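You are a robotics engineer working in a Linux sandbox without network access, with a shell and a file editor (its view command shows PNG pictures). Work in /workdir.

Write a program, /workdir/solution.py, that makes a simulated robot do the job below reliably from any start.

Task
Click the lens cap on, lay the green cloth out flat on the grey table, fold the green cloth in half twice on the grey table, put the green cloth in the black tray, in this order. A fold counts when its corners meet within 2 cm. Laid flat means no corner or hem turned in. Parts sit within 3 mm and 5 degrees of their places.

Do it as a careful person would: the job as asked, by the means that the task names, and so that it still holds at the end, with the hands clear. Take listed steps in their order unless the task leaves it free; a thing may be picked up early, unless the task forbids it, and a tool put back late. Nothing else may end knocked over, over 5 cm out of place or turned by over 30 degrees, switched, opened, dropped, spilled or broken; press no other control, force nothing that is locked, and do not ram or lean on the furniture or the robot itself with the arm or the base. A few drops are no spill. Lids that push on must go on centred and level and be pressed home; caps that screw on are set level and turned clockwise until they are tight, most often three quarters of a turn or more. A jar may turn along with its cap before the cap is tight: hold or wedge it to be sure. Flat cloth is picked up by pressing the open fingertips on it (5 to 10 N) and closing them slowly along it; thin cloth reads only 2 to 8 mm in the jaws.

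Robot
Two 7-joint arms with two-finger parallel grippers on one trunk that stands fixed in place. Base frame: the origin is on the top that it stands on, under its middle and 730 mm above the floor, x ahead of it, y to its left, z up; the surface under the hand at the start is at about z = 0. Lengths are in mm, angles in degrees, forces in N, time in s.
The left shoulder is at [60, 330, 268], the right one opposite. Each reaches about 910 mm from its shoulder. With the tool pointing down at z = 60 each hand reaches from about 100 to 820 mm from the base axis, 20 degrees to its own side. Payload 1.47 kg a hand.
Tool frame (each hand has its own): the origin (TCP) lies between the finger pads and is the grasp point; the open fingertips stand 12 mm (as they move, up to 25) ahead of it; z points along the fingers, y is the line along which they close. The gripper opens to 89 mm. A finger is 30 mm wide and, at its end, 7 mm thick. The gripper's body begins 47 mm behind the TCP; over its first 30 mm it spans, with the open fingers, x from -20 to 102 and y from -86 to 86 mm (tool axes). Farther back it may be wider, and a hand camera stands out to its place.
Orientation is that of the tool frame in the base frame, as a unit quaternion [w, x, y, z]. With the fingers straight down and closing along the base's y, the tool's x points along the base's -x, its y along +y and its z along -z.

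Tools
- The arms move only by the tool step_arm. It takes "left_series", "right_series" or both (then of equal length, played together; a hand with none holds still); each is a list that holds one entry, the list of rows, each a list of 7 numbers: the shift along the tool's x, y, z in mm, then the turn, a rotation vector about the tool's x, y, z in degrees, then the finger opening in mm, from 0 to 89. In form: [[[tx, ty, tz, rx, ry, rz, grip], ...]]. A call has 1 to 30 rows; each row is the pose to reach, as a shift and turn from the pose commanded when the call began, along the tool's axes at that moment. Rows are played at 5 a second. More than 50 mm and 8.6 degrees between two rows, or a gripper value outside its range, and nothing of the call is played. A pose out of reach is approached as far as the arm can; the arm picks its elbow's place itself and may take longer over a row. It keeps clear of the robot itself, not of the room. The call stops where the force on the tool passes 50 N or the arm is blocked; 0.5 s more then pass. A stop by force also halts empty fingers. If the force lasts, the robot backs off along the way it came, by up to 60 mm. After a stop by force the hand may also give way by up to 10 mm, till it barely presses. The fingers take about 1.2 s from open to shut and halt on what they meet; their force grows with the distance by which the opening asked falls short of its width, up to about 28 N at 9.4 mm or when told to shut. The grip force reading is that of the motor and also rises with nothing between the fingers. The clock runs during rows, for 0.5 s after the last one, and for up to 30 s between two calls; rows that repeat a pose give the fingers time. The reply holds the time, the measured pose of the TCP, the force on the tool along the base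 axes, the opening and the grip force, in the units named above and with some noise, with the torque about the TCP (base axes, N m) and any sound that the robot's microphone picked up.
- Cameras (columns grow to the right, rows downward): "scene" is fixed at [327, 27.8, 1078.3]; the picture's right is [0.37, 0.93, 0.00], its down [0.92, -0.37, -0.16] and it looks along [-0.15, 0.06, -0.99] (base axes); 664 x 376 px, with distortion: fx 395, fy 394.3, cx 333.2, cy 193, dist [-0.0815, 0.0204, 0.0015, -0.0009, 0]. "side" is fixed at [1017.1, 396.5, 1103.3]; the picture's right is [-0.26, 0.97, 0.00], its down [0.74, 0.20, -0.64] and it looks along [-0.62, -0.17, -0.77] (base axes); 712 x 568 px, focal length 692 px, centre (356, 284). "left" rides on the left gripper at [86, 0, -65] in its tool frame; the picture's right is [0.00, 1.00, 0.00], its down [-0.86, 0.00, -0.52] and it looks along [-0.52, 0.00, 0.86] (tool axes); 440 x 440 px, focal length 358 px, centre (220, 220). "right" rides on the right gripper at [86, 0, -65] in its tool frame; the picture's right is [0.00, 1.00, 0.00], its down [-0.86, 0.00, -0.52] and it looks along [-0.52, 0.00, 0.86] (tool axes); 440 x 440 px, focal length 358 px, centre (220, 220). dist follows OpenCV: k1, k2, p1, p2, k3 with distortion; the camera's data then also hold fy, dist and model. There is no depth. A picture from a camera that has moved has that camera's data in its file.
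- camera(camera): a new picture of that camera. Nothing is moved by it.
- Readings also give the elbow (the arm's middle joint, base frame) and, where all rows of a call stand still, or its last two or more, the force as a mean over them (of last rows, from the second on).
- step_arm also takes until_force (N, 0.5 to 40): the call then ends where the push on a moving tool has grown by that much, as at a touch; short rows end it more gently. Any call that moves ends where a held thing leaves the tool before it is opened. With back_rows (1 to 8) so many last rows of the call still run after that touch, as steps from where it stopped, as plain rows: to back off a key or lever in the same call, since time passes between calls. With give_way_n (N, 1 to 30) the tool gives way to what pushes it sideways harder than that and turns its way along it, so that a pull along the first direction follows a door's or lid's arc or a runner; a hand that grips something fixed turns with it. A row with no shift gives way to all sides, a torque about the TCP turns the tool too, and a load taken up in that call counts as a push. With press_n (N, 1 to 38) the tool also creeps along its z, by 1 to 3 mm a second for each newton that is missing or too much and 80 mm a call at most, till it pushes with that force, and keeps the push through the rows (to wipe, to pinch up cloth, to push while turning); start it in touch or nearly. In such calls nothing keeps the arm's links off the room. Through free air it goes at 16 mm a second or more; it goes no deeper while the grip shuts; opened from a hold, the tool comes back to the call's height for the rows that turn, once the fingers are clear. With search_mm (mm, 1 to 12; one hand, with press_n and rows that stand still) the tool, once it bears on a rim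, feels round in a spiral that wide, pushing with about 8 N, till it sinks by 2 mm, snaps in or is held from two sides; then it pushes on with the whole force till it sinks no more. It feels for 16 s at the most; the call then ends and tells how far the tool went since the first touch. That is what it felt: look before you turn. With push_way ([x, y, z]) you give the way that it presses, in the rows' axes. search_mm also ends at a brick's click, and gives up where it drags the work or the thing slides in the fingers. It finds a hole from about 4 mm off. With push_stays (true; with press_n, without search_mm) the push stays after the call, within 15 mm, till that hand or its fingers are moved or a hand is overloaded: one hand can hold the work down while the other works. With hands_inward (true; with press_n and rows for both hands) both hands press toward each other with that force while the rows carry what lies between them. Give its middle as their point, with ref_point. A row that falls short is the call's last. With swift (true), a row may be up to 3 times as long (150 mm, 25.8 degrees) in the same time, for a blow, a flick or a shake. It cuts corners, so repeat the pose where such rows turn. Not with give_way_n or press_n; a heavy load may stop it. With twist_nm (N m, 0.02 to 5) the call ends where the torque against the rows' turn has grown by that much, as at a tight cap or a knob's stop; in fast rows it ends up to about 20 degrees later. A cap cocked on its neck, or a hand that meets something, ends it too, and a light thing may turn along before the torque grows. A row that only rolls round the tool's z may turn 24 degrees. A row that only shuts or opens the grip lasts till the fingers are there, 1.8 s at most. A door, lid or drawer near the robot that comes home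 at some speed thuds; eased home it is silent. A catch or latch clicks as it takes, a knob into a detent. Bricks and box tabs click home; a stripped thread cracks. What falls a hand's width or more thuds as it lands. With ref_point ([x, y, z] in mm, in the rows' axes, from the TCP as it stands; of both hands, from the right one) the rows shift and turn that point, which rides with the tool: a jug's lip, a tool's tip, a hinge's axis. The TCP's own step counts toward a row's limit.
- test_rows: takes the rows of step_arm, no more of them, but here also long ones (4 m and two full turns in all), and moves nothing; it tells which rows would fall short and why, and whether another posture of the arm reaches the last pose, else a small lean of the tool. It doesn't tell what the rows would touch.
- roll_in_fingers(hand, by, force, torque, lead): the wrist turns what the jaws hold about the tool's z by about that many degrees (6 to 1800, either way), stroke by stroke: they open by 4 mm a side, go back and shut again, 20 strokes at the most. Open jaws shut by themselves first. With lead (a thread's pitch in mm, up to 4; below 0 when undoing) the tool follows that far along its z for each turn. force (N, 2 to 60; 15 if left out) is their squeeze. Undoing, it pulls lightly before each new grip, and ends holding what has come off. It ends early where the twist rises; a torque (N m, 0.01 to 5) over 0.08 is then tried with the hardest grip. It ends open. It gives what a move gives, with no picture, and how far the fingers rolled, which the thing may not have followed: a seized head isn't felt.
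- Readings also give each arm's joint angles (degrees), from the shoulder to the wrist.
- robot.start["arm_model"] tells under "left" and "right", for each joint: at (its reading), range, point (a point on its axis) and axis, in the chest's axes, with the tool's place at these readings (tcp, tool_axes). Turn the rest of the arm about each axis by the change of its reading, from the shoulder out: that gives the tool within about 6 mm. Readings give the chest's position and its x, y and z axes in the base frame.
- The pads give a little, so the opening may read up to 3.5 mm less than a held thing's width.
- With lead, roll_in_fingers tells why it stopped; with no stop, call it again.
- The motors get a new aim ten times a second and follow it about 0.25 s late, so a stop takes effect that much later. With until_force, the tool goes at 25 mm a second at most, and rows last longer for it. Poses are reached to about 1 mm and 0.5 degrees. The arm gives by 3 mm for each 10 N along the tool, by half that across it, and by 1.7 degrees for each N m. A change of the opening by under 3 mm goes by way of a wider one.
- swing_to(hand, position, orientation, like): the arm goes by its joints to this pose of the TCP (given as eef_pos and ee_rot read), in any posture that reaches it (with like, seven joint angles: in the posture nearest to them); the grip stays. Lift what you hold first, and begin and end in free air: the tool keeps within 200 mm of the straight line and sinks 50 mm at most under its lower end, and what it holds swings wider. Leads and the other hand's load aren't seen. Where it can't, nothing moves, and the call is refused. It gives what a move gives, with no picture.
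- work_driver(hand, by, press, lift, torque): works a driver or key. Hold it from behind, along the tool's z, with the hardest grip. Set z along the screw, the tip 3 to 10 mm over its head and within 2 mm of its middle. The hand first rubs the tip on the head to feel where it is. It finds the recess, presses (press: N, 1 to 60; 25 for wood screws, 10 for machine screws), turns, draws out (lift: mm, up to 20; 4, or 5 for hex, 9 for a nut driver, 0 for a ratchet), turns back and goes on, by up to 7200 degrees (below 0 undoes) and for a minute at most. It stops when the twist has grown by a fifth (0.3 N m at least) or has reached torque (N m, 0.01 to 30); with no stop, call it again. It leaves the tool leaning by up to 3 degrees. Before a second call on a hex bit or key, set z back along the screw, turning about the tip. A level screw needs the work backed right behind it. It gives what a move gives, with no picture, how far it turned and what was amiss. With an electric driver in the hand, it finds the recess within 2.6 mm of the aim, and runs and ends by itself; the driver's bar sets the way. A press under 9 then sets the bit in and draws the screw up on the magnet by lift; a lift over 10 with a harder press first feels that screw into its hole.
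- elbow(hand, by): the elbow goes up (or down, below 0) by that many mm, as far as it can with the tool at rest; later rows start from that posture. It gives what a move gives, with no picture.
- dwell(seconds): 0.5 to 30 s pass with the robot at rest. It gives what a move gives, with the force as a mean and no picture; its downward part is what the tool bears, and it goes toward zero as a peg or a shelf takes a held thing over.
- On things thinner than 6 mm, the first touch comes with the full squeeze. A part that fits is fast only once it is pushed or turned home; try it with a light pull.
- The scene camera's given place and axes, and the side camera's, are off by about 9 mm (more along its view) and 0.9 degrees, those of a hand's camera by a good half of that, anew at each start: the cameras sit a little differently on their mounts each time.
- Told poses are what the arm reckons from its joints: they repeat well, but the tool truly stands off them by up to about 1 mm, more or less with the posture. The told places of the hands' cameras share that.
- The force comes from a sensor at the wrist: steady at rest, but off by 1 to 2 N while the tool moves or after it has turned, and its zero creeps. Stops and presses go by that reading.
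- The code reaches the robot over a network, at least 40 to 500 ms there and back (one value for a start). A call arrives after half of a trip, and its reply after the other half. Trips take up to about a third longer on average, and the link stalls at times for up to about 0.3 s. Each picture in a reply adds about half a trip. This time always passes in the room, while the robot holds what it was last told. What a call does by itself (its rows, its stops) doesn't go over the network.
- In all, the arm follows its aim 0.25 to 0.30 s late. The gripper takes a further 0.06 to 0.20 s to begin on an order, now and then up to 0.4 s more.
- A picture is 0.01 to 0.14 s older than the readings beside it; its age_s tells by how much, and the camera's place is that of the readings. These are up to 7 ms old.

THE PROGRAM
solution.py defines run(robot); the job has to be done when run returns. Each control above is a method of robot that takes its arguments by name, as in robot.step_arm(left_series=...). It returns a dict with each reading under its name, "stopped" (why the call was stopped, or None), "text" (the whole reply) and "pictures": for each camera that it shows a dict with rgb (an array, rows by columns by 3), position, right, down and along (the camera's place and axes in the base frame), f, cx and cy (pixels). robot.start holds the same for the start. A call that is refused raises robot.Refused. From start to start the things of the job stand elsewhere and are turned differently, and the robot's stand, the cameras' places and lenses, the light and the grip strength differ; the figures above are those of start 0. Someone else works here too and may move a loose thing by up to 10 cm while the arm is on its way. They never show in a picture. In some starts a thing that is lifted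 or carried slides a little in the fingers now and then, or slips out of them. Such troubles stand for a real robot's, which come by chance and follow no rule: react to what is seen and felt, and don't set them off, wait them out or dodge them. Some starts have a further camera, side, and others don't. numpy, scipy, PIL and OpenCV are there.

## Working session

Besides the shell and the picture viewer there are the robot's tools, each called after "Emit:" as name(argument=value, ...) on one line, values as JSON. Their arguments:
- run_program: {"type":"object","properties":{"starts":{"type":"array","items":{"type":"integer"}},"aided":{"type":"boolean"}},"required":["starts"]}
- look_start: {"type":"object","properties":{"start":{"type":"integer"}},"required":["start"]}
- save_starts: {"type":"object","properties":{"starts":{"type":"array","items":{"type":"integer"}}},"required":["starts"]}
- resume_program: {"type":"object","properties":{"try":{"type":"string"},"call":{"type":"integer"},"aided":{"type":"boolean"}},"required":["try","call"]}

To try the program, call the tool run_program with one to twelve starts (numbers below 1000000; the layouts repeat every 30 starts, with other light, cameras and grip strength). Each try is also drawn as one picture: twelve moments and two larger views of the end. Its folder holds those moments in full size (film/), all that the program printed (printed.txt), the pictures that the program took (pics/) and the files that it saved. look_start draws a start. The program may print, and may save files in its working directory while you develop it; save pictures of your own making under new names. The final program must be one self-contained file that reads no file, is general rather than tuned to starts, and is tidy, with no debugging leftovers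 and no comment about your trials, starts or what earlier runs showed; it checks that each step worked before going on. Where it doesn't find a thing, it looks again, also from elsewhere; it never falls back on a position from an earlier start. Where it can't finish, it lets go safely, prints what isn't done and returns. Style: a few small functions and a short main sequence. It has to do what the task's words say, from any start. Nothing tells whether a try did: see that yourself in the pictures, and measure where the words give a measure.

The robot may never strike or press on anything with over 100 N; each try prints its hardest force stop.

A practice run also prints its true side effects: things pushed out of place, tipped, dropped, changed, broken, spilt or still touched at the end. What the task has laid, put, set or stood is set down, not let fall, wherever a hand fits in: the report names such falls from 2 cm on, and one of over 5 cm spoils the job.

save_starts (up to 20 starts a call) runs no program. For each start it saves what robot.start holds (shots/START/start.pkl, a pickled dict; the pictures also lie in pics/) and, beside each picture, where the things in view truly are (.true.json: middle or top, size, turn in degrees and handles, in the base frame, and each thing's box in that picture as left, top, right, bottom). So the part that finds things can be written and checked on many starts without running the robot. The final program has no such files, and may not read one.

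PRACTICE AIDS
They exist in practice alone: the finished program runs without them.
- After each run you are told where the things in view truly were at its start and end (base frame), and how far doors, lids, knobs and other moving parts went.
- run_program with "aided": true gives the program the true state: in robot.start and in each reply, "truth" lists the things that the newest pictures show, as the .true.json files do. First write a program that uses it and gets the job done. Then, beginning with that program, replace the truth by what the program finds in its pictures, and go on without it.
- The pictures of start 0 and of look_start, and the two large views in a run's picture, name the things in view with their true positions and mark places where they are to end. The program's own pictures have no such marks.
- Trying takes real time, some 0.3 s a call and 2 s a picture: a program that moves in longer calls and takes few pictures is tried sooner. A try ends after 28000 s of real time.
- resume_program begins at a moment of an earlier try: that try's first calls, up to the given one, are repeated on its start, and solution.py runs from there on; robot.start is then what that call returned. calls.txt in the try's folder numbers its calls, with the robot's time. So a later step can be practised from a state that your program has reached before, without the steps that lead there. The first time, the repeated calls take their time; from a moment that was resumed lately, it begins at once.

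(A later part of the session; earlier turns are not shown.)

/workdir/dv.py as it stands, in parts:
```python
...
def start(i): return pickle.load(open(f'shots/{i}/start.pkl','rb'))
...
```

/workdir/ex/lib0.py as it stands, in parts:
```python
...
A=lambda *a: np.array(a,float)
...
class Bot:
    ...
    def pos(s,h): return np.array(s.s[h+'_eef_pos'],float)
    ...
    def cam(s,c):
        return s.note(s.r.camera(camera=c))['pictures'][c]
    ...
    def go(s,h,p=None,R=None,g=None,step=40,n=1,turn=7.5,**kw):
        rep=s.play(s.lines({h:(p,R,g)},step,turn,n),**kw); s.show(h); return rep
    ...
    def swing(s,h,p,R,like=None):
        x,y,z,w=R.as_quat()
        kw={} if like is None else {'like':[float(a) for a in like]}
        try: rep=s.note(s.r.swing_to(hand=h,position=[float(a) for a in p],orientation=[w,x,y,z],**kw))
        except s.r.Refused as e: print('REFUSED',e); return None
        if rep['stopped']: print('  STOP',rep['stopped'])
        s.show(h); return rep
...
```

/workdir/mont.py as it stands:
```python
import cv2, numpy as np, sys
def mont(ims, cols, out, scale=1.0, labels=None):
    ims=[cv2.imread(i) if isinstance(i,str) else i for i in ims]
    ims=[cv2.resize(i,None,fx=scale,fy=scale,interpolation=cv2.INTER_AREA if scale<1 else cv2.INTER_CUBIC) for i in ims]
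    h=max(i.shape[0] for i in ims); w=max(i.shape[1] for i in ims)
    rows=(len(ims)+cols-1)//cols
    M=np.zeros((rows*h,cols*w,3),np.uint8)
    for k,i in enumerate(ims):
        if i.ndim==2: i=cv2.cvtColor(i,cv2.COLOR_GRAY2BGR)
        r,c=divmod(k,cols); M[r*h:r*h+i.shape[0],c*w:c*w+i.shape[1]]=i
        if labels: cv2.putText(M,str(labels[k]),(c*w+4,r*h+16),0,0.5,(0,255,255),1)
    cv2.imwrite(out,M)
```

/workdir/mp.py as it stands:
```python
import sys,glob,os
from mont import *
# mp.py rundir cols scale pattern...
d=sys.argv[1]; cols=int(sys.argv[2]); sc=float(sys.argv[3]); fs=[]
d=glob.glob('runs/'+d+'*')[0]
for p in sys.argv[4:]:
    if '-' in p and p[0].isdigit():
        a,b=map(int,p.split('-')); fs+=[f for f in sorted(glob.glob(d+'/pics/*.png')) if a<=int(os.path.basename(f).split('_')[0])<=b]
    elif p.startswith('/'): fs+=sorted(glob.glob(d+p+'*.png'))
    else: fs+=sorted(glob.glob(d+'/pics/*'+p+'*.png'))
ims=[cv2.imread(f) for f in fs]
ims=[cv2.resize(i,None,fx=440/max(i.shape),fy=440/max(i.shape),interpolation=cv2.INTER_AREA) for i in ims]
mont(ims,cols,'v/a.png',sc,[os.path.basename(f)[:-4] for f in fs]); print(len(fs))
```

View /workdir/v/a.png

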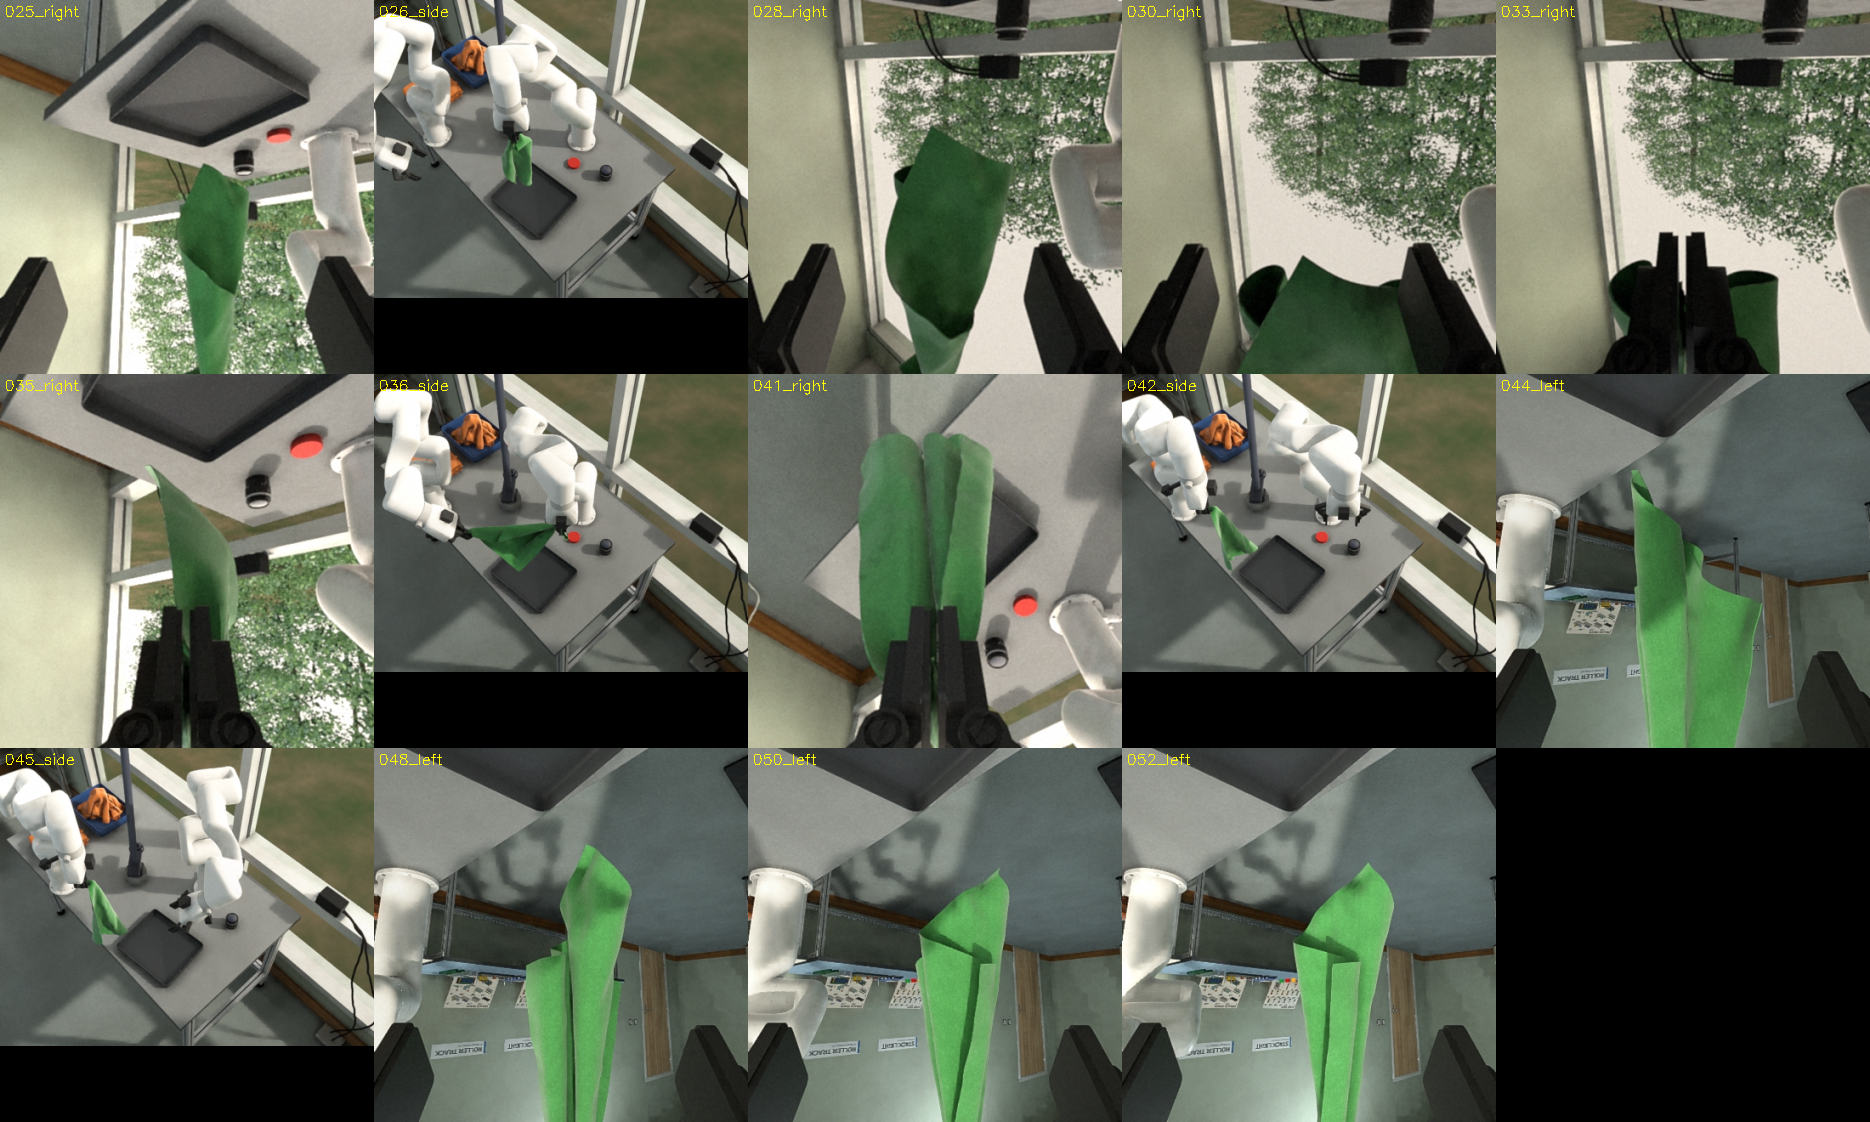

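```bash
cd /workdir; cat >> ex/lib0.py <<'E'
def aim(heading, lean=0.0, roll=0.0):
    return Rot.from_euler('ZYX',[heading,-lean,180],degrees=True)*Rot.from_euler('z',roll,degrees=True)
SH={'left':A(60,330,268),'right':A(60,-330,268)}
def ab(a,b,z=0): return A((a+b)/2**.5,(a-b)/2**.5,z)
def toab(p): p=np.asarray(p,float); return np.stack([(p[...,0]+p[...,1])/2**.5,(p[...,0]-p[...,1])/2**.5,p[...,2]],-1)
def unit(d): return A(np.cos(np.radians(d)),np.sin(np.radians(d)),0)
def bearing(v): return np.degrees(np.arctan2(v[1],v[0]))
def natural(h,p):
    d=bearing(np.array(p)-SH[h])
    return [d if h=='right' else -d,-20,0,120,0,80,0]
E
cat > kin.py <<'E'
from dv import *
from scipy.spatial.transform import Rotation as Rot
np.set_printoptions(precision=2, suppress=True, linewidth=200)
M=start(0)['arm_model']
def fk(h,q):
    m=M[h]; R=np.eye(3); t=np.zeros(3); P=[];Ax=[]
    for a,p,ax,qi in zip(m['at'],m['point'],m['axis'],q):
        p=np.array(p); P.append(R@p+t); Ax.append(R@ax)
        r=Rot.from_rotvec(np.array(ax)*np.radians(qi-a)).as_matrix()
        t=t+R@(p-r@p); R=R@r
    return R@m['tcp']+t+[0,0,268], R@np.array(m['tool_axes']).T, np.array(P)+[0,0,268], np.array(Ax)
if __name__=='__main__':
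    for h in M: print(*fk(h,[0,0,0,180,0,90,0]),sep='\n')
E
python3 kin.py
cat > ex/e3.py <<'E'
def run(robot):
    b=Bot(robot)
    cap=A(*b.T['lens cap']['centre']); lens=A(*b.T['camera lens']['centre']); tray=b.T['black tray']
    d={h:[np.linalg.norm((p-SH[h])[:2]) for p in (cap,lens)] for h in SH}; print(d)
    h='right' if max(d['right'])<700 else 'left'
    b.swing('right',[380,-200,300],aim(20),natural('right',[380,-200,300]))
    if h=='left': b.swing('left',[330,450,300],aim(25),natural('left',[330,450,300]))
    else: b.swing('left',[250,600,350],aim(55),natural('left',[250,600,300]))
    R=aim(bearing(cap-SH[h]))
    b.go(h,[cap[0],cap[1],150],R,75); b.cam(h)
    b.go(h,[cap[0],cap[1],60]); b.cam(h)
    b.go(h,[cap[0],cap[1],23])
    print(b.go(h,g=45)['text'][:100]); b.cam(h)
    b.go(h,[cap[0],cap[1],140]); b.cam(h); print(b.T['lens cap'])
    R=aim(bearing(lens-SH[h]))
    b.go(h,[lens[0],lens[1],140],R); b.cam(h)
    b.go(h,[lens[0],lens[1],92],R); b.cam(h); print(b.T['lens cap'])
    rep=b.go(h,[lens[0],lens[1],70],R,until_force=3)
    rep=b.go(h,n=4,press_n=20,search_mm=4); print([l for l in rep['text'].split('\n') if not l.startswith(('left_','right_','chest'))],list(rep))
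    b.cam(h); print(b.T['lens cap'],b.T['camera lens'])
    b.go(h,g=75)
    b.go(h,[lens[0],lens[1],160]); b.cam(h); print(b.T['lens cap'],b.T['camera lens'])
    if h=='left': b.go(h,[300,500,300])
    u=unit(tray['yaw']); p=A(*tray['centre'])-138*u
    R=aim(tray['yaw']-90)
    b.go('right',[p[0],p[1],150],R,30); b.cam('right')
    b.go('right',[p[0],p[1],36]); b.go('right',g=0); b.cam('right')
    b.go('right',b.pos('right')-30*u,until_force=10); b.cam('right'); print(b.T['black tray'])
    b.go('right',g=30); b.go('right',b.pos('right')+[0,0,100])
E
cat ex/lib0.py ex/e3.py > solution.py
```

```text
[-56.84 330.06 142.43]
[[-0. -0. -1.]
 [ 0. -1.  0.]
 [-1. -0.  0.]]
[[ 60.   330.   268.  ]
 [ 60.   330.   268.  ]
 [ 60.01 329.98 561.07]
 [112.48 330.02 560.99]
 [190.   329.98 218.58]
 [190.   329.98 218.58]
 [ 92.96 330.01 142.47]]
[[ 0.  0. -1.]
 [ 0.  1.  0.]
 [ 0. -0. -1.]
 [ 0.  1. -0.]
 [ 0. -0.  1.]
 [ 0.  1.  0.]
 [ 1. -0. -0.]]
[ -56.8  -330.03  142.46]
[[-0.  0. -1.]
 [-0. -1. -0.]
 [-1.  0.  0.]]
[[  60.   -330.    268.  ]
 [  60.   -330.    268.  ]
 [  59.99 -330.03  561.05]
 [ 112.53 -330.03  560.99]
 [ 189.99 -330.05  218.48]
 [ 189.99 -330.05  218.48]
 [  93.   -330.03  142.5 ]]
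[[ 0.  0.  1.]
 [ 0.  1.  0.]
 [ 0.  0.  1.]
 [-0.  1.  0.]
 [-0.  0. -1.]
 [-0.  1. -0.]
 [-1. -0.  0.]]
```

Emit:
run_program(starts=[0,8,14,27], aided=true)

```text
start 0: the program ran to its end; ended at 54 s after 30 calls; force stops 0; side effects: none; picture: runs/005_start0/film.png
truly, at the start (base frame, mm): camera lens middle [180.0, 265.0, 30.0], turned -104.0 degrees; lens cap middle [254.0, 322.0, 8.0], turned -72.0 degrees; green cloth middle [444.0, 239.0, 26.0], its own corners [[374.0, 211.0, 5.0], [444.0, 259.0, 5.0], [586.0, 252.0, 34.0], [368.0, 276.0, 5.0]], 26% lying open; grey table top [-7.0, 35.0, 0.0], turned 45.0 degrees; cloth tray top [439.0, 202.0, 4.0], turned 44.0 degrees; black tray middle [439.0, 202.0, 15.0], turned 44.0 degrees
truly, at the end (base frame, mm): camera lens middle [180.0, 265.0, 30.0], turned -104.0 degrees; lens cap middle [227.0, 300.0, 8.0], turned -71.0 degrees; green cloth middle [422.0, 220.0, 25.0], its own corners [[352.0, 191.0, 5.0], [422.0, 239.0, 5.0], [564.0, 234.0, 34.0], [345.0, 257.0, 5.0]], 26% lying open; grey table top [-7.0, 35.0, 0.0], turned 45.0 degrees; cloth tray top [417.0, 183.0, 4.0], turned 44.0 degrees; black tray middle [417.0, 183.0, 15.0], turned 44.0 degrees
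18.9, 67.9, 9.6]
[48s t=36.9] right [227.6 301.6  63.6] F [-0.2, 0.0, -0.3] gap 54.8 24.7 q [57.5, 49.5, 26.0, 76.1, -22.6, 59.5, 11.7]
['t: 36.9', "right hand out of reach, approached as far as the arm can: row 4 (row 4: the arm would meet the robot's body; short by 0.0 mm and 0.0 degrees)", "right joints allow a turn about the tool's z of: [0.0, -70.0]"] ['stopped', 'text', 't', 'left_eef_pos', 'left_ee_rot', 'left_wrist_force', 'left_mean force', 'left_ft_torque', 'left_finger_gap', 'left_finger_force', 'left_joint angles', 'left_elbow', 'right_eef_pos', 'right_ee_rot', 'right_wrist_force', 'right_mean force', 'right_ft_torque', 'right_finger_gap', 'right_finger_force', 'right_joint angles', 'right_elbow', 'right hand out of reach, approached as far as the arm can', "right joints allow a turn about the tool's z of", 'chest position', 'chest axes', 'truth', 'pictures']
{'name': 'lens cap', 'centre': [228.0, 300.0, 45.0], 'size': [55.0, 55.0, 16.0], 'yaw': -70.0, 'tilt': 0, 'foot_top_z': [37.0, 54.0]} {'name': 'camera lens', 'centre': [180.0, 265.0, 30.0], 'size': [56.0, 56.0, 60.0], 'yaw': -104.0, 'tilt': 0, 'foot_top_z': [0.0, 60.0]}
[51s t=38.7] right [227.6 301.6  63.6] F [-0.3, 0.2, 0.1] gap 74.9 0.1 q [57.5, 49.5, 26.0, 76.1, -22.6, 59.5, 11.7]
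[52s t=39.7] right [227.6 301.7  63.6] F [-0.2, 0.3, -0.3] gap 74.9 0.1 q [57.5, 49.5, 26.0, 76.1, -22.6, 59.5, 11.7]
{'name': 'lens cap', 'centre': [227.0, 300.0, 8.0], 'size': [55.0, 55.0, 16.0], 'yaw': -71.0, 'tilt': 0, 'foot_top_z': [0.0, 16.0]} {'name': 'camera lens', 'centre': [180.0, 265.0, 30.0], 'size': [56.0, 56.0, 60.0], 'yaw': -104.0, 'tilt': 0, 'foot_top_z': [0.0, 60.0]}
[57s t=44.4] right [339.2 105.8 150.3] F [0.2, -0.3, -0.3] gap 30.4 0.1 q [51.3, 13.9, 6.4, 112.9, -1.9, 53.4, 104.6]
[59s t=46.2] right [340.5 106.9  36.5] F [0.0, 0.3, -0.2] gap 30.4 0.0 q [51.8, 25.9, 5.6, 116.9, -4.0, 37.5, 105.8]
[63s t=47.9] right [340.3 106.5  35.9] F [-0.2, -0.3, 0.0] gap 2.6 25.4 q [51.8, 25.9, 5.6, 117.1, -4.0, 37.4, 105.9]
[66s t=50.2] right [318.2  85.7  36. ] F [0.9, 0.4, -0.2] gap 2.6 25.7 q [52.2, 21.6, 6.0, 124.0, -3.8, 34.6, 106.6]
{'name': 'black tray', 'centre': [417.0, 183.0, 15.0], 'size': [280.0, 240.0, 30.0], 'yaw': 44.0, 'tilt': 0, 'foot_top_z': [0.0, 30.0]}
[70s t=52.2] right [318.1  85.7  36. ] F [-0.3, 0.0, -0.2] gap 30.0 0.1 q [52.2, 21.7, 6.0, 124.0, -3.8, 34.7, 106.6]
[71s t=53.6] right [318.1  85.1 135.7] F [0.3, -0.2, 0.0] gap 30.0 0.1 q [51.3, 10.2, 7.1, 120.6, -1.6, 49.4, 105.1]

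start 8: the program ran to its end; ended at 64 s after 31 calls; force stops 0; side effects: none; picture: runs/005_start8/film.png
truly, at the start (base frame, mm): camera lens middle [260.0, 355.0, 30.0], turned -161.0 degrees; lens cap middle [309.0, 463.0, 8.0], turned -56.0 degrees; green cloth middle [450.0, 232.0, 26.0], its own corners [[360.0, 198.0, 5.0], [459.0, 242.0, 5.0], [585.0, 254.0, 35.0], [389.0, 267.0, 5.0]], 22% lying open; cloth tray top [425.0, 212.0, 4.0], turned 33.0 degrees; black tray middle [425.0, 212.0, 15.0], turned 33.0 degrees
truly, at the end (base frame, mm): camera lens middle [262.0, 355.0, 30.0], turned -158.0 degrees; lens cap middle [262.0, 355.0, 61.0], turned -76.0 degrees; green cloth middle [426.0, 217.0, 26.0], its own corners [[336.0, 182.0, 5.0], [435.0, 226.0, 5.0], [561.0, 239.0, 35.0], [364.0, 251.0, 5.0]], 22% lying open; black tray middle [401.0, 196.0, 15.0], turned 33.0 degrees
t the robot's body; short by 0.0 mm and 0.0 degrees)", "left joints allow a turn about the tool's z of: [220.0, -10.0]", 'the left tool went since the first touch: [0.6, -0.5, -0.3]'] ['stopped', 'text', 't', 'left_eef_pos', 'left_ee_rot', 'left_wrist_force', 'left_mean force', 'left_ft_torque', 'left_finger_gap', 'left_finger_force', 'left_joint angles', 'left_elbow', 'left hand out of reach, approached as far as the arm can', 'right_eef_pos', 'right_ee_rot', 'right_wrist_force', 'right_mean force', 'right_ft_torque', 'right_finger_gap', 'right_finger_force', 'right_joint angles', 'right_elbow', "left joints allow a turn about the tool's z of", 'the left tool went since the first touch', 'chest position', 'chest axes', 'truth', 'pictures']
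{'name': 'lens cap', 'centre': [262.0, 355.0, 61.0], 'size': [55.0, 55.0, 16.0], 'yaw': -76.0, 'tilt': 1, 'foot_top_z': [53.0, 69.0]} {'name': 'camera lens', 'centre': [262.0, 355.0, 30.0], 'size': [56.0, 56.0, 60.0], 'yaw': -158.0, 'tilt': 0, 'foot_top_z': [0.0, 60.0]}
[69s t=44.6] left [261.7 354.9  75.9] F [0.0, 0.0, -0.1] gap 74.9 0.0 q [-22.1, -46.7, 23.6, 179.7, 23.3, 46.6, -14.4]
[70s t=46.2] left [259.1 354.7 156.8] F [0.3, -0.2, 0.1] gap 74.9 0.0 q [-24.4, -60.2, 17.6, 170.8, 16.4, 68.9, -14.3]
{'name': 'lens cap', 'centre': [262.0, 355.0, 61.0], 'size': [55.0, 55.0, 16.0], 'yaw': -76.0, 'tilt': 0, 'foot_top_z': [53.0, 69.0]} {'name': 'camera lens', 'centre': [262.0, 355.0, 30.0], 'size': [56.0, 56.0, 60.0], 'yaw': -158.0, 'tilt': 0, 'foot_top_z': [0.0, 60.0]}
[73s t=49.1] left [300.3 500.2 299.5] F [-0.1, 0.0, 0.0] gap 74.9 0.2 q [-38.4, -36.5, 2.3, 137.3, 1.4, 79.3, -29.6]
[76s t=52.4] right [309.2 136.5 149.8] F [-0.1, -0.9, 0.0] gap 30.1 0.1 q [33.4, 18.4, 31.1, 109.8, -11.2, 54.9, 126.8]
[78s t=54.6] right [308.7 137.9  36.5] F [0.1, -0.9, -0.2] gap 30.1 0.1 q [37.7, 30.1, 25.5, 113.8, -19.1, 40.3, 131.9]
[81s t=56.4] right [309.2 137.4  36.5] F [0.0, -1.3, 0.3] gap 2.9 25.3 q [37.7, 30.0, 25.4, 114.0, -19.2, 40.1, 132.0]
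[86s t=59.4] right [284.4 120.8  36.4] F [-0.1, 0.7, 0.7] gap 2.9 25.2 q [37.6, 26.0, 26.3, 120.4, -18.4, 37.3, 133.2]
{'name': 'black tray', 'centre': [401.0, 196.0, 15.0], 'size': [280.0, 240.0, 30.0], 'yaw': 33.0, 'tilt': 0, 'foot_top_z': [0.0, 30.0]}
[89s t=61.8] right [284.6 120.7  36.4] F [-0.1, 0.2, -0.2] gap 30.1 0.1 q [37.5, 26.1, 26.4, 120.4, -18.3, 37.3, 133.2]
[91s t=63.4] right [283.2 120.8 136.3] F [0.0, -0.2, 0.0] gap 30.1 0.1 q [34.3, 14.3, 30.8, 117.4, -9.1, 50.5, 127.0]

start 14: the program ran to its end; ended at 40 s after 31 calls; force stops 0; side effects: none; picture: runs/005_start14/film.png
truly, at the start (base frame, mm): camera lens middle [156.0, 454.0, 30.0], turned -100.0 degrees; lens cap middle [158.0, 231.0, 8.0], turned -129.0 degrees; green cloth middle [445.0, 239.0, 25.0], its own corners [[376.0, 218.0, 5.0], [442.0, 260.0, 5.0], [581.0, 233.0, 21.0], [364.0, 297.0, 5.0]], 26% lying open; grey table top [-7.0, 35.0, 0.0], turned 45.0 degrees; cloth tray top [430.0, 210.0, 4.0], turned 36.0 degrees; black tray middle [430.0, 210.0, 15.0], turned 36.0 degrees
truly, at the end (base frame, mm): camera lens middle [156.0, 454.0, 30.0], turned -100.0 degrees; lens cap middle [158.0, 231.0, 8.0], turned -129.0 degrees; green cloth middle [421.0, 222.0, 25.0], its own corners [[352.0, 201.0, 5.0], [418.0, 243.0, 5.0], [558.0, 216.0, 21.0], [340.0, 280.0, 5.0]], 26% lying open; grey table top [-7.0, 35.0, 0.0], turned 45.0 degrees; cloth tray top [406.0, 193.0, 4.0], turned 36.0 degrees; black tray middle [406.0, 193.0, 15.0], turned 36.0 degrees
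er_gap', 'left_finger_force', 'left_joint angles', 'left_elbow', 'right_eef_pos', 'right_ee_rot', 'right_wrist_force', 'right_mean force', 'right_ft_torque', 'right_finger_gap', 'right_finger_force', 'right_joint angles', 'right_elbow', "left joints allow a turn about the tool's z of", 'the left forearm leant on something, up to 34 N', 'chest position', 'chest axes', 'hardest press of base, trunk or arm so far', 'stops so far', 'stopped in row 4 (left hand)', 'truth', 'pictures']
{'name': 'lens cap', 'centre': [158.0, 231.0, 8.0], 'size': [55.0, 55.0, 16.0], 'yaw': -129.0, 'tilt': 0, 'foot_top_z': [0.0, 16.0]} {'name': 'camera lens', 'centre': [156.0, 454.0, 30.0], 'size': [56.0, 56.0, 60.0], 'yaw': -100.0, 'tilt': 0, 'foot_top_z': [0.0, 60.0]}
[30s t=25.9] left [145.6 461.   95.8] F [0.0, -0.2, -0.1] gap 74.8 0.0 q [-21.1, -91.2, -50.8, 182.3, -51.6, 89.8, 35.0]
  STOP stopped in row 2 (left hand): the arm was blocked (forearm on something outside); the commanded pose is now the measured one
[31s t=26.8] left [146.  459.3  97.5] F [0.0, 0.0, -0.1] gap 74.8 0.0 q [-20.9, -91.7, -50.1, 182.3, -50.7, 90.1, 35.4]
{'name': 'lens cap', 'centre': [158.0, 231.0, 8.0], 'size': [55.0, 55.0, 16.0], 'yaw': -129.0, 'tilt': 0, 'foot_top_z': [0.0, 16.0]} {'name': 'camera lens', 'centre': [156.0, 454.0, 30.0], 'size': [56.0, 56.0, 60.0], 'yaw': -100.0, 'tilt': 0, 'foot_top_z': [0.0, 60.0]}
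  STOP stopped in row 2 (left hand): the arm was blocked (forearm on something outside); the commanded pose is now the measured one
[32s t=27.7] left [147.  458.6  97.7] F [-0.1, -0.1, -0.1] gap 74.8 0.0 q [-20.9, -91.6, -50.1, 182.3, -50.5, 89.9, 35.8]
[36s t=31.1] right [318.2 127.9 150.4] F [-1.5, 0.0, 1.2] gap 29.6 0.1 q [32.7, 17.4, 30.4, 111.0, -11.1, 54.3, 122.5]
[38s t=32.6] right [317.7 129.   35.9] F [-1.6, 0.5, 1.3] gap 29.6 0.1 q [36.9, 29.5, 24.9, 114.7, -19.1, 39.7, 127.9]
[43s t=35.0] right [317.9 130.3  36.2] F [-1.8, -0.4, 1.4] gap 2.8 25.2 q [37.1, 29.6, 24.8, 114.5, -19.1, 39.9, 128.0]
[47s t=37.0] right [293.9 112.1  36.3] F [0.1, 0.2, 0.0] gap 2.8 24.9 q [36.8, 25.5, 25.7, 121.1, -18.3, 37.0, 129.1]
{'name': 'black tray', 'centre': [407.0, 193.0, 15.0], 'size': [280.0, 240.0, 30.0], 'yaw': 36.0, 'tilt': 0, 'foot_top_z': [0.0, 30.0]}
[49s t=38.5] right [293.8 112.2  36.2] F [0.3, 0.2, 0.0] gap 30.0 0.0 q [36.7, 25.5, 25.8, 121.1, -18.2, 37.0, 129.0]
[51s t=39.7] right [293.3 111.8 136.2] F [0.3, 0.1, -0.3] gap 30.0 0.1 q [33.5, 13.6, 30.1, 118.2, -8.9, 50.3, 122.7]

start 27: the program ran to its end; ended at 48 s after 31 calls; force stops 0; side effects: none; picture: runs/005_start27/film.png
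truly, at the start (base frame, mm): camera lens middle [186.0, 375.0, 30.0], turned -44.0 degrees; lens cap middle [250.0, 484.0, 8.0], turned -128.0 degrees; green cloth middle [448.0, 235.0, 26.0], its own corners [[377.0, 219.0, 5.0], [451.0, 251.0, 5.0], [583.0, 247.0, 24.0], [389.0, 301.0, 5.0]], 22% lying open; grey table top [-7.0, 35.0, 0.0], turned 45.0 degrees; cloth tray top [426.0, 196.0, 4.0], turned 55.0 degrees; black tray middle [426.0, 196.0, 15.0], turned 55.0 degrees
truly, at the end (base frame, mm): camera lens middle [186.0, 375.0, 30.0], turned -44.0 degrees; lens cap middle [186.0, 375.0, 61.0], turned -148.0 degrees; green cloth middle [431.0, 212.0, 26.0], its own corners [[360.0, 196.0, 5.0], [435.0, 227.0, 5.0], [567.0, 222.0, 24.0], [373.0, 278.0, 5.0]], 22% lying open; grey table top [-7.0, 35.0, 0.0], turned 45.0 degrees; cloth tray top [409.0, 172.0, 4.0], turned 55.0 degrees; black tray middle [409.0, 172.0, 15.0], turned 55.0 degrees
t: 30.7', "left hand out of reach, approached as far as the arm can: row 1, 2, 3, 4 (row 1: the arm would meet the robot's body; short by 0.0 mm and 0.0 degrees)", "left joints allow a turn about the tool's z of: [60.0, 0.0]"] ['stopped', 'text', 't', 'left_eef_pos', 'left_ee_rot', 'left_wrist_force', 'left_mean force', 'left_ft_torque', 'left_finger_gap', 'left_finger_force', 'left_joint angles', 'left_elbow', 'left hand out of reach, approached as far as the arm can', 'right_eef_pos', 'right_ee_rot', 'right_wrist_force', 'right_mean force', 'right_ft_torque', 'right_finger_gap', 'right_finger_force', 'right_joint angles', 'right_elbow', "left joints allow a turn about the tool's z of", 'chest position', 'chest axes', 'truth', 'pictures']
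{'name': 'lens cap', 'centre': [186.0, 375.0, 120.0], 'size': [55.0, 55.0, 16.0], 'yaw': -148.0, 'tilt': 0, 'foot_top_z': [112.0, 128.0]} {'name': 'camera lens', 'centre': [186.0, 375.0, 30.0], 'size': [56.0, 56.0, 60.0], 'yaw': -44.0, 'tilt': 0, 'foot_top_z': [0.0, 60.0]}
[45s t=32.3] left [186.3 375.2 134.4] F [0.2, -0.4, 0.1] gap 75.1 0.0 q [-43.1, -91.9, 25.7, 181.0, 25.7, 91.0, -23.9]
[46s t=33.2] left [186.  375.2 159.6] F [-0.5, -0.2, -0.2] gap 75.1 0.0 q [-43.5, -89.4, 20.4, 176.9, 20.6, 92.2, -22.7]
{'name': 'lens cap', 'centre': [186.0, 375.0, 61.0], 'size': [55.0, 55.0, 16.0], 'yaw': -148.0, 'tilt': 0, 'foot_top_z': [53.0, 69.0]} {'name': 'camera lens', 'centre': [186.0, 375.0, 30.0], 'size': [56.0, 56.0, 60.0], 'yaw': -44.0, 'tilt': 0, 'foot_top_z': [0.0, 60.0]}
[49s t=35.4] left [300.7 499.9 300.9] F [0.3, -0.3, -0.3] gap 75.1 0.1 q [-60.1, -38.9, 18.2, 136.8, 11.6, 80.9, -27.9]
[52s t=38.7] right [348.5  83.7 150.9] F [2.7, 0.8, -1.7] gap 30.3 0.0 q [29.6, 12.8, 26.8, 115.9, -6.9, 52.9, 95.3]
[54s t=40.4] right [346.7  82.2  36. ] F [2.9, 0.8, -1.6] gap 30.3 0.0 q [33.2, 25.2, 22.3, 120.6, -15.1, 37.0, 101.0]
[57s t=41.9] right [346.8  82.4  36. ] F [2.6, 0.6, -1.1] gap 3.3 25.5 q [33.1, 25.2, 22.3, 120.6, -15.2, 36.9, 100.9]
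[63s t=44.9] right [328.9  59.1  36. ] F [0.1, -0.8, 0.3] gap 3.0 25.5 q [32.1, 20.8, 23.0, 127.5, -14.1, 34.1, 100.8]
{'name': 'black tray', 'centre': [409.0, 172.0, 15.0], 'size': [280.0, 240.0, 30.0], 'yaw': 55.0, 'tilt': 0, 'foot_top_z': [0.0, 30.0]}
[66s t=46.6] right [328.9  59.2  36. ] F [0.1, 0.1, 0.0] gap 30.0 0.0 q [32.1, 20.8, 23.0, 127.5, -14.1, 34.1, 100.8]
[67s t=47.9] right [327.9  58.7 135.2] F [-0.1, 0.1, -0.1] gap 30.0 0.1 q [29.2, 8.1, 26.8, 124.5, -4.7, 48.4, 94.2]
```

```bash
cd /workdir; python3 mp.py 005_start8 5 0.85 1-99; for s in 8 0 14 27; do echo == $s; grep -v "^{'name" runs/005_start$s/printed.txt | cut -c1-330 | head -15; done
```

```text
11
== 8
{'left': [np.float64(282.29417280560364), np.float64(201.55644370746373)], 'right': [np.float64(831.17386869415), np.float64(713.6000280269053)]}
[3s t=3.7] right [ 379.7 -199.7  299.6] F [0.6, -1.1, 0.1] gap 88.8 0.1 q [20.4, -26.2, 1.5, 130.1, 0.5, 76.0, 1.8]
[6s t=6.8] left [330.4 449.5 299.9] F [0.0, -0.1, -0.3] gap 88.8 0.1 q [-33.7, -36.7, 7.3, 137.2, 4.6, 79.3, -4.0]
[8s t=8.6] left [307.9 463.5 150.5] F [-0.2, -0.3, -0.2] gap 74.9 0.1 q [-34.5, -33.0, 6.4, 160.0, 4.2, 52.8, -3.4]
[11s t=10.8] left [309.5 463.2  59.3] F [-0.6, -0.2, -0.3] gap 74.9 0.1 q [-34.5, -16.3, 7.4, 166.1, 3.9, 30.2, -2.5]
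[13s t=12.8] left [309.1 463.   22.7] F [-0.2, -0.5, 0.0] gap 74.9 0.1 q [-35.1, -7.0, 7.8, 167.0, 2.5, 20.0, -1.4]
[15s t=14.5] left [309.  462.9  22.9] F [-0.4, -0.3, 0.0] gap 54.4 24.7 q [-35.1, -7.1, 7.8, 167.1, 2.5, 19.9, -1.5]
t: 14.5
left_eef_pos: [309.0, 462.9, 22.9]
left_ee_rot: [-0.001, 0.97, 0.244, 0.001]
left_wrist_forc
[19s t=16.8] left [309.7 463.3 141.2] F [0.1, -0.2, -0.3] gap 54.4 24.8 q [-35.2, -31.5, 7.5, 160.7, 4.9, 50.5, -3.7]
[22s t=19.0] left [258.9 354.7 139.1] F [-0.3, 0.0, -0.4] gap 54.4 24.0 q [-17.3, -56.8, 11.5, 173.2, 10.7, 63.8, -8.5]
[27s t=21.3] left [260.8 355.2  92.6] F [-0.3, -0.1, -0.4] gap 54.4 24.3 q [-16.1, -49.7, 12.8, 178.8, 12.8, 50.6, -8.6]
  STOP stopped in row 1 (left hand): the force on the tool changed by as much as was asked; the commanded pose now lies on the row's line, as far along as the tool got
== 0
{'left': [np.float64(194.164878389476), np.float64(136.4734406395618)], 'right': [np.float64(680.2499540610054), np.float64(606.9802303205599)]}
[3s t=3.5] right [ 379.9 -200.1  299.7] F [-0.5, 0.0, 0.8] gap 88.8 0.1 q [20.4, -26.3, 1.3, 130.3, 0.7, 75.8, 1.6]
[7s t=7.3] left [249.8 600.2 349.9] F [1.2, 0.3, -0.6] gap 88.8 0.1 q [-54.8, -28.7, -0.2, 123.9, 0.1, 84.6, 0.1]
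[11s t=11.5] right [253.4 321.2 149.5] F [-0.3, 0.0, 0.6] gap 74.9 0.0 q [60.1, 50.9, 25.2, 57.9, -19.8, 75.1, 8.6]
[14s t=13.4] right [253.4 321.4  58.2] F [-0.4, 0.5, 0.9] gap 74.9 0.2 q [59.7, 56.0, 23.6, 64.2, -21.4, 64.2, 9.9]
[16s t=15.5] right [255.1 324.4  26.1] F [-0.3, 0.4, 0.4] gap 74.9 0.2 q [60.2, 59.4, 22.7, 63.4, -22.1, 61.4, 10.0]
[19s t=17.9] right [254.6 323.2  26. ] F [-0.4, 0.7, 2.2] gap 54.8 25.0 q [60.1, 59.1, 22.7, 64.0, -22.1, 61.1, 10.0]
t: 17.9
left_eef_pos: [249.9, 600.1, 349.8]
left_ee_rot: [0.0, 0.887, 0.463, 0.002]
left_wrist_force
[23s t=19.8] right [254.  321.4 138.5] F [-0.6, 0.3, 0.6] gap 54.8 24.5 q [60.3, 51.3, 24.3, 59.0, -19.3, 73.6, 8.4]
[25s t=21.4] right [227.8 302.1 139.3] F [-0.3, 0.1, 0.5] gap 54.8 25.3 q [58.4, 44.1, 25.8, 71.8, -18.9, 68.1, 9.5]
[28s t=22.8] right [227.7 301.1 138.5] F [-0.2, 0.3, 0.6] gap 54.8 24.8 q [58.3, 43.9, 25.8, 72.3, -18.9, 67.9, 9.6]
[30s t=24.1] right [227.7 301.1 138.4] F [0.1, 0.0, -0.3] gap 54.8 24.9 q [58.3, 43.9, 25.8, 72.3, -18.9, 67.9, 9.6]
== 14
{'left': [np.float64(139.30183056945089), np.float64(156.81836627130127)], 'right': [np.float64(569.4953906749378), np.float64(789.8556830206389)]}
[4s t=3.5] right [ 379.8 -200.   299.8] F [-1.6, 0.2, 1.5] gap 88.8 0.1 q [20.4, -26.2, 1.4, 130.1, 0.6, 76.0, 1.4]
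[6s t=6.3] left [330.7 449.4 299.6] F [-0.5, -0.1, 0.1] gap 88.8 0.0 q [-33.6, -36.9, 7.4, 137.4, 4.3, 79.1, -3.5]
  STOP stopped in row 10 (left hand): the arm was blocked (forearm on something outside); the commanded pose is now the measured one
[10s t=9.5] left [195.1 281.3 182.4] F [-0.5, -0.1, 0.1] gap 74.8 0.1 q [-2.5, -83.0, 18.4, 172.2, 17.3, 90.2, -29.0]
  STOP stopped in row 1 (left hand): the arm was blocked (forearm on something outside); the commanded pose is now the measured one
[12s t=11.4] left [195.4 284.3 182.1] F [-0.6, -0.1, 0.0] gap 74.8 0.0 q [-2.9, -83.0, 18.2, 172.3, 16.8, 90.1, -28.9]
  STOP stopped in row 1 (left hand): the arm was blocked (forearm on something outside); the commanded pose is now the measured one
[14s t=13.2] left [196.4 287.1 182.4] F [-0.6, 0.0, -0.1] gap 74.8 0.1 q [-2.5, -82.6, 17.3, 172.4, 15.7, 89.7, -27.9]
[16s t=14.7] left [196.3 287.1 182.4] F [-0.6, 0.0, 0.0] gap 44.8 0.0 q [-2.5, -82.6, 17.2, 172.4, 15.7, 89.7, -27.9]
t: 14.7
left_eef_pos: [196.3, 287.1, 182.4]
left_ee_rot: [-0.012, 0.971, -0.239, -0.001]
left_wrist_
  STOP stopped in row 1 (left hand): the arm was blocked (forearm on something outside); the commanded pose is now the measured one
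== 27
{'left': [np.float64(244.57309745759036), np.float64(133.79461872586654)], 'right': [np.float64(835.8803742163109), np.float64(716.1710689493118)]}
[3s t=3.6] right [ 379.9 -200.8  300. ] F [3.0, 0.9, -1.8] gap 88.8 0.0 q [20.8, -26.2, 1.1, 130.1, 0.4, 76.0, 1.6]
[6s t=6.4] left [330.4 449.7 299.7] F [0.5, 1.7, 0.0] gap 88.8 0.1 q [-33.1, -36.8, 7.0, 137.4, 4.1, 79.1, -3.5]
[8s t=8.1] left [248.5 483.3 150.1] F [0.8, 1.4, 0.0] gap 74.7 0.1 q [-41.2, -43.0, 2.1, 165.9, 1.9, 57.5, -1.4]
[10s t=9.6] left [250.7 483.9  60.6] F [0.6, 1.2, 0.2] gap 74.7 0.0 q [-40.8, -25.6, 2.4, 173.0, 2.0, 32.9, -1.0]
[11s t=10.8] left [249.8 483.6  22.5] F [0.2, 1.4, -0.3] gap 74.7 0.1 q [-40.8, -14.0, 2.4, 174.0, 1.8, 20.5, -0.9]
[13s t=12.3] left [250.  483.8  22.4] F [0.9, 1.6, 0.3] gap 54.8 26.2 q [-40.8, -14.0, 2.4, 174.0, 1.8, 20.3, -0.9]
t: 12.3
left_eef_pos: [250.0, 483.8, 22.4]
left_ee_rot: [0.001, 0.942, 0.336, -0.003]
left_wrist_for
[16s t=13.9] left [249.6 484.2 139.8] F [0.6, 1.6, -0.2] gap 54.8 25.8 q [-41.6, -41.3, 2.6, 166.8, 2.1, 54.9, -1.6]
[19s t=15.7] left [186.2 375.2 140. ] F [0.7, 1.7, -0.3] gap 54.8 26.7 q [-31.1, -87.8, 12.3, 181.0, 12.4, 86.8, -11.7]
[21s t=16.8] left [185.9 375.1 137.1] F [1.1, 1.7, -0.3] gap 54.8 26.3 q [-39.1, -90.1, 20.9, 181.0, 21.1, 89.2, -19.8]
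[24s t=18.0] left [186.3 375.5 135.7] F [-0.2, -0.1, -0.2] gap 54.8 25.9 q [-41.2, -90.7, 23.3, 181.0, 23.4, 89.9, -21.9]
```

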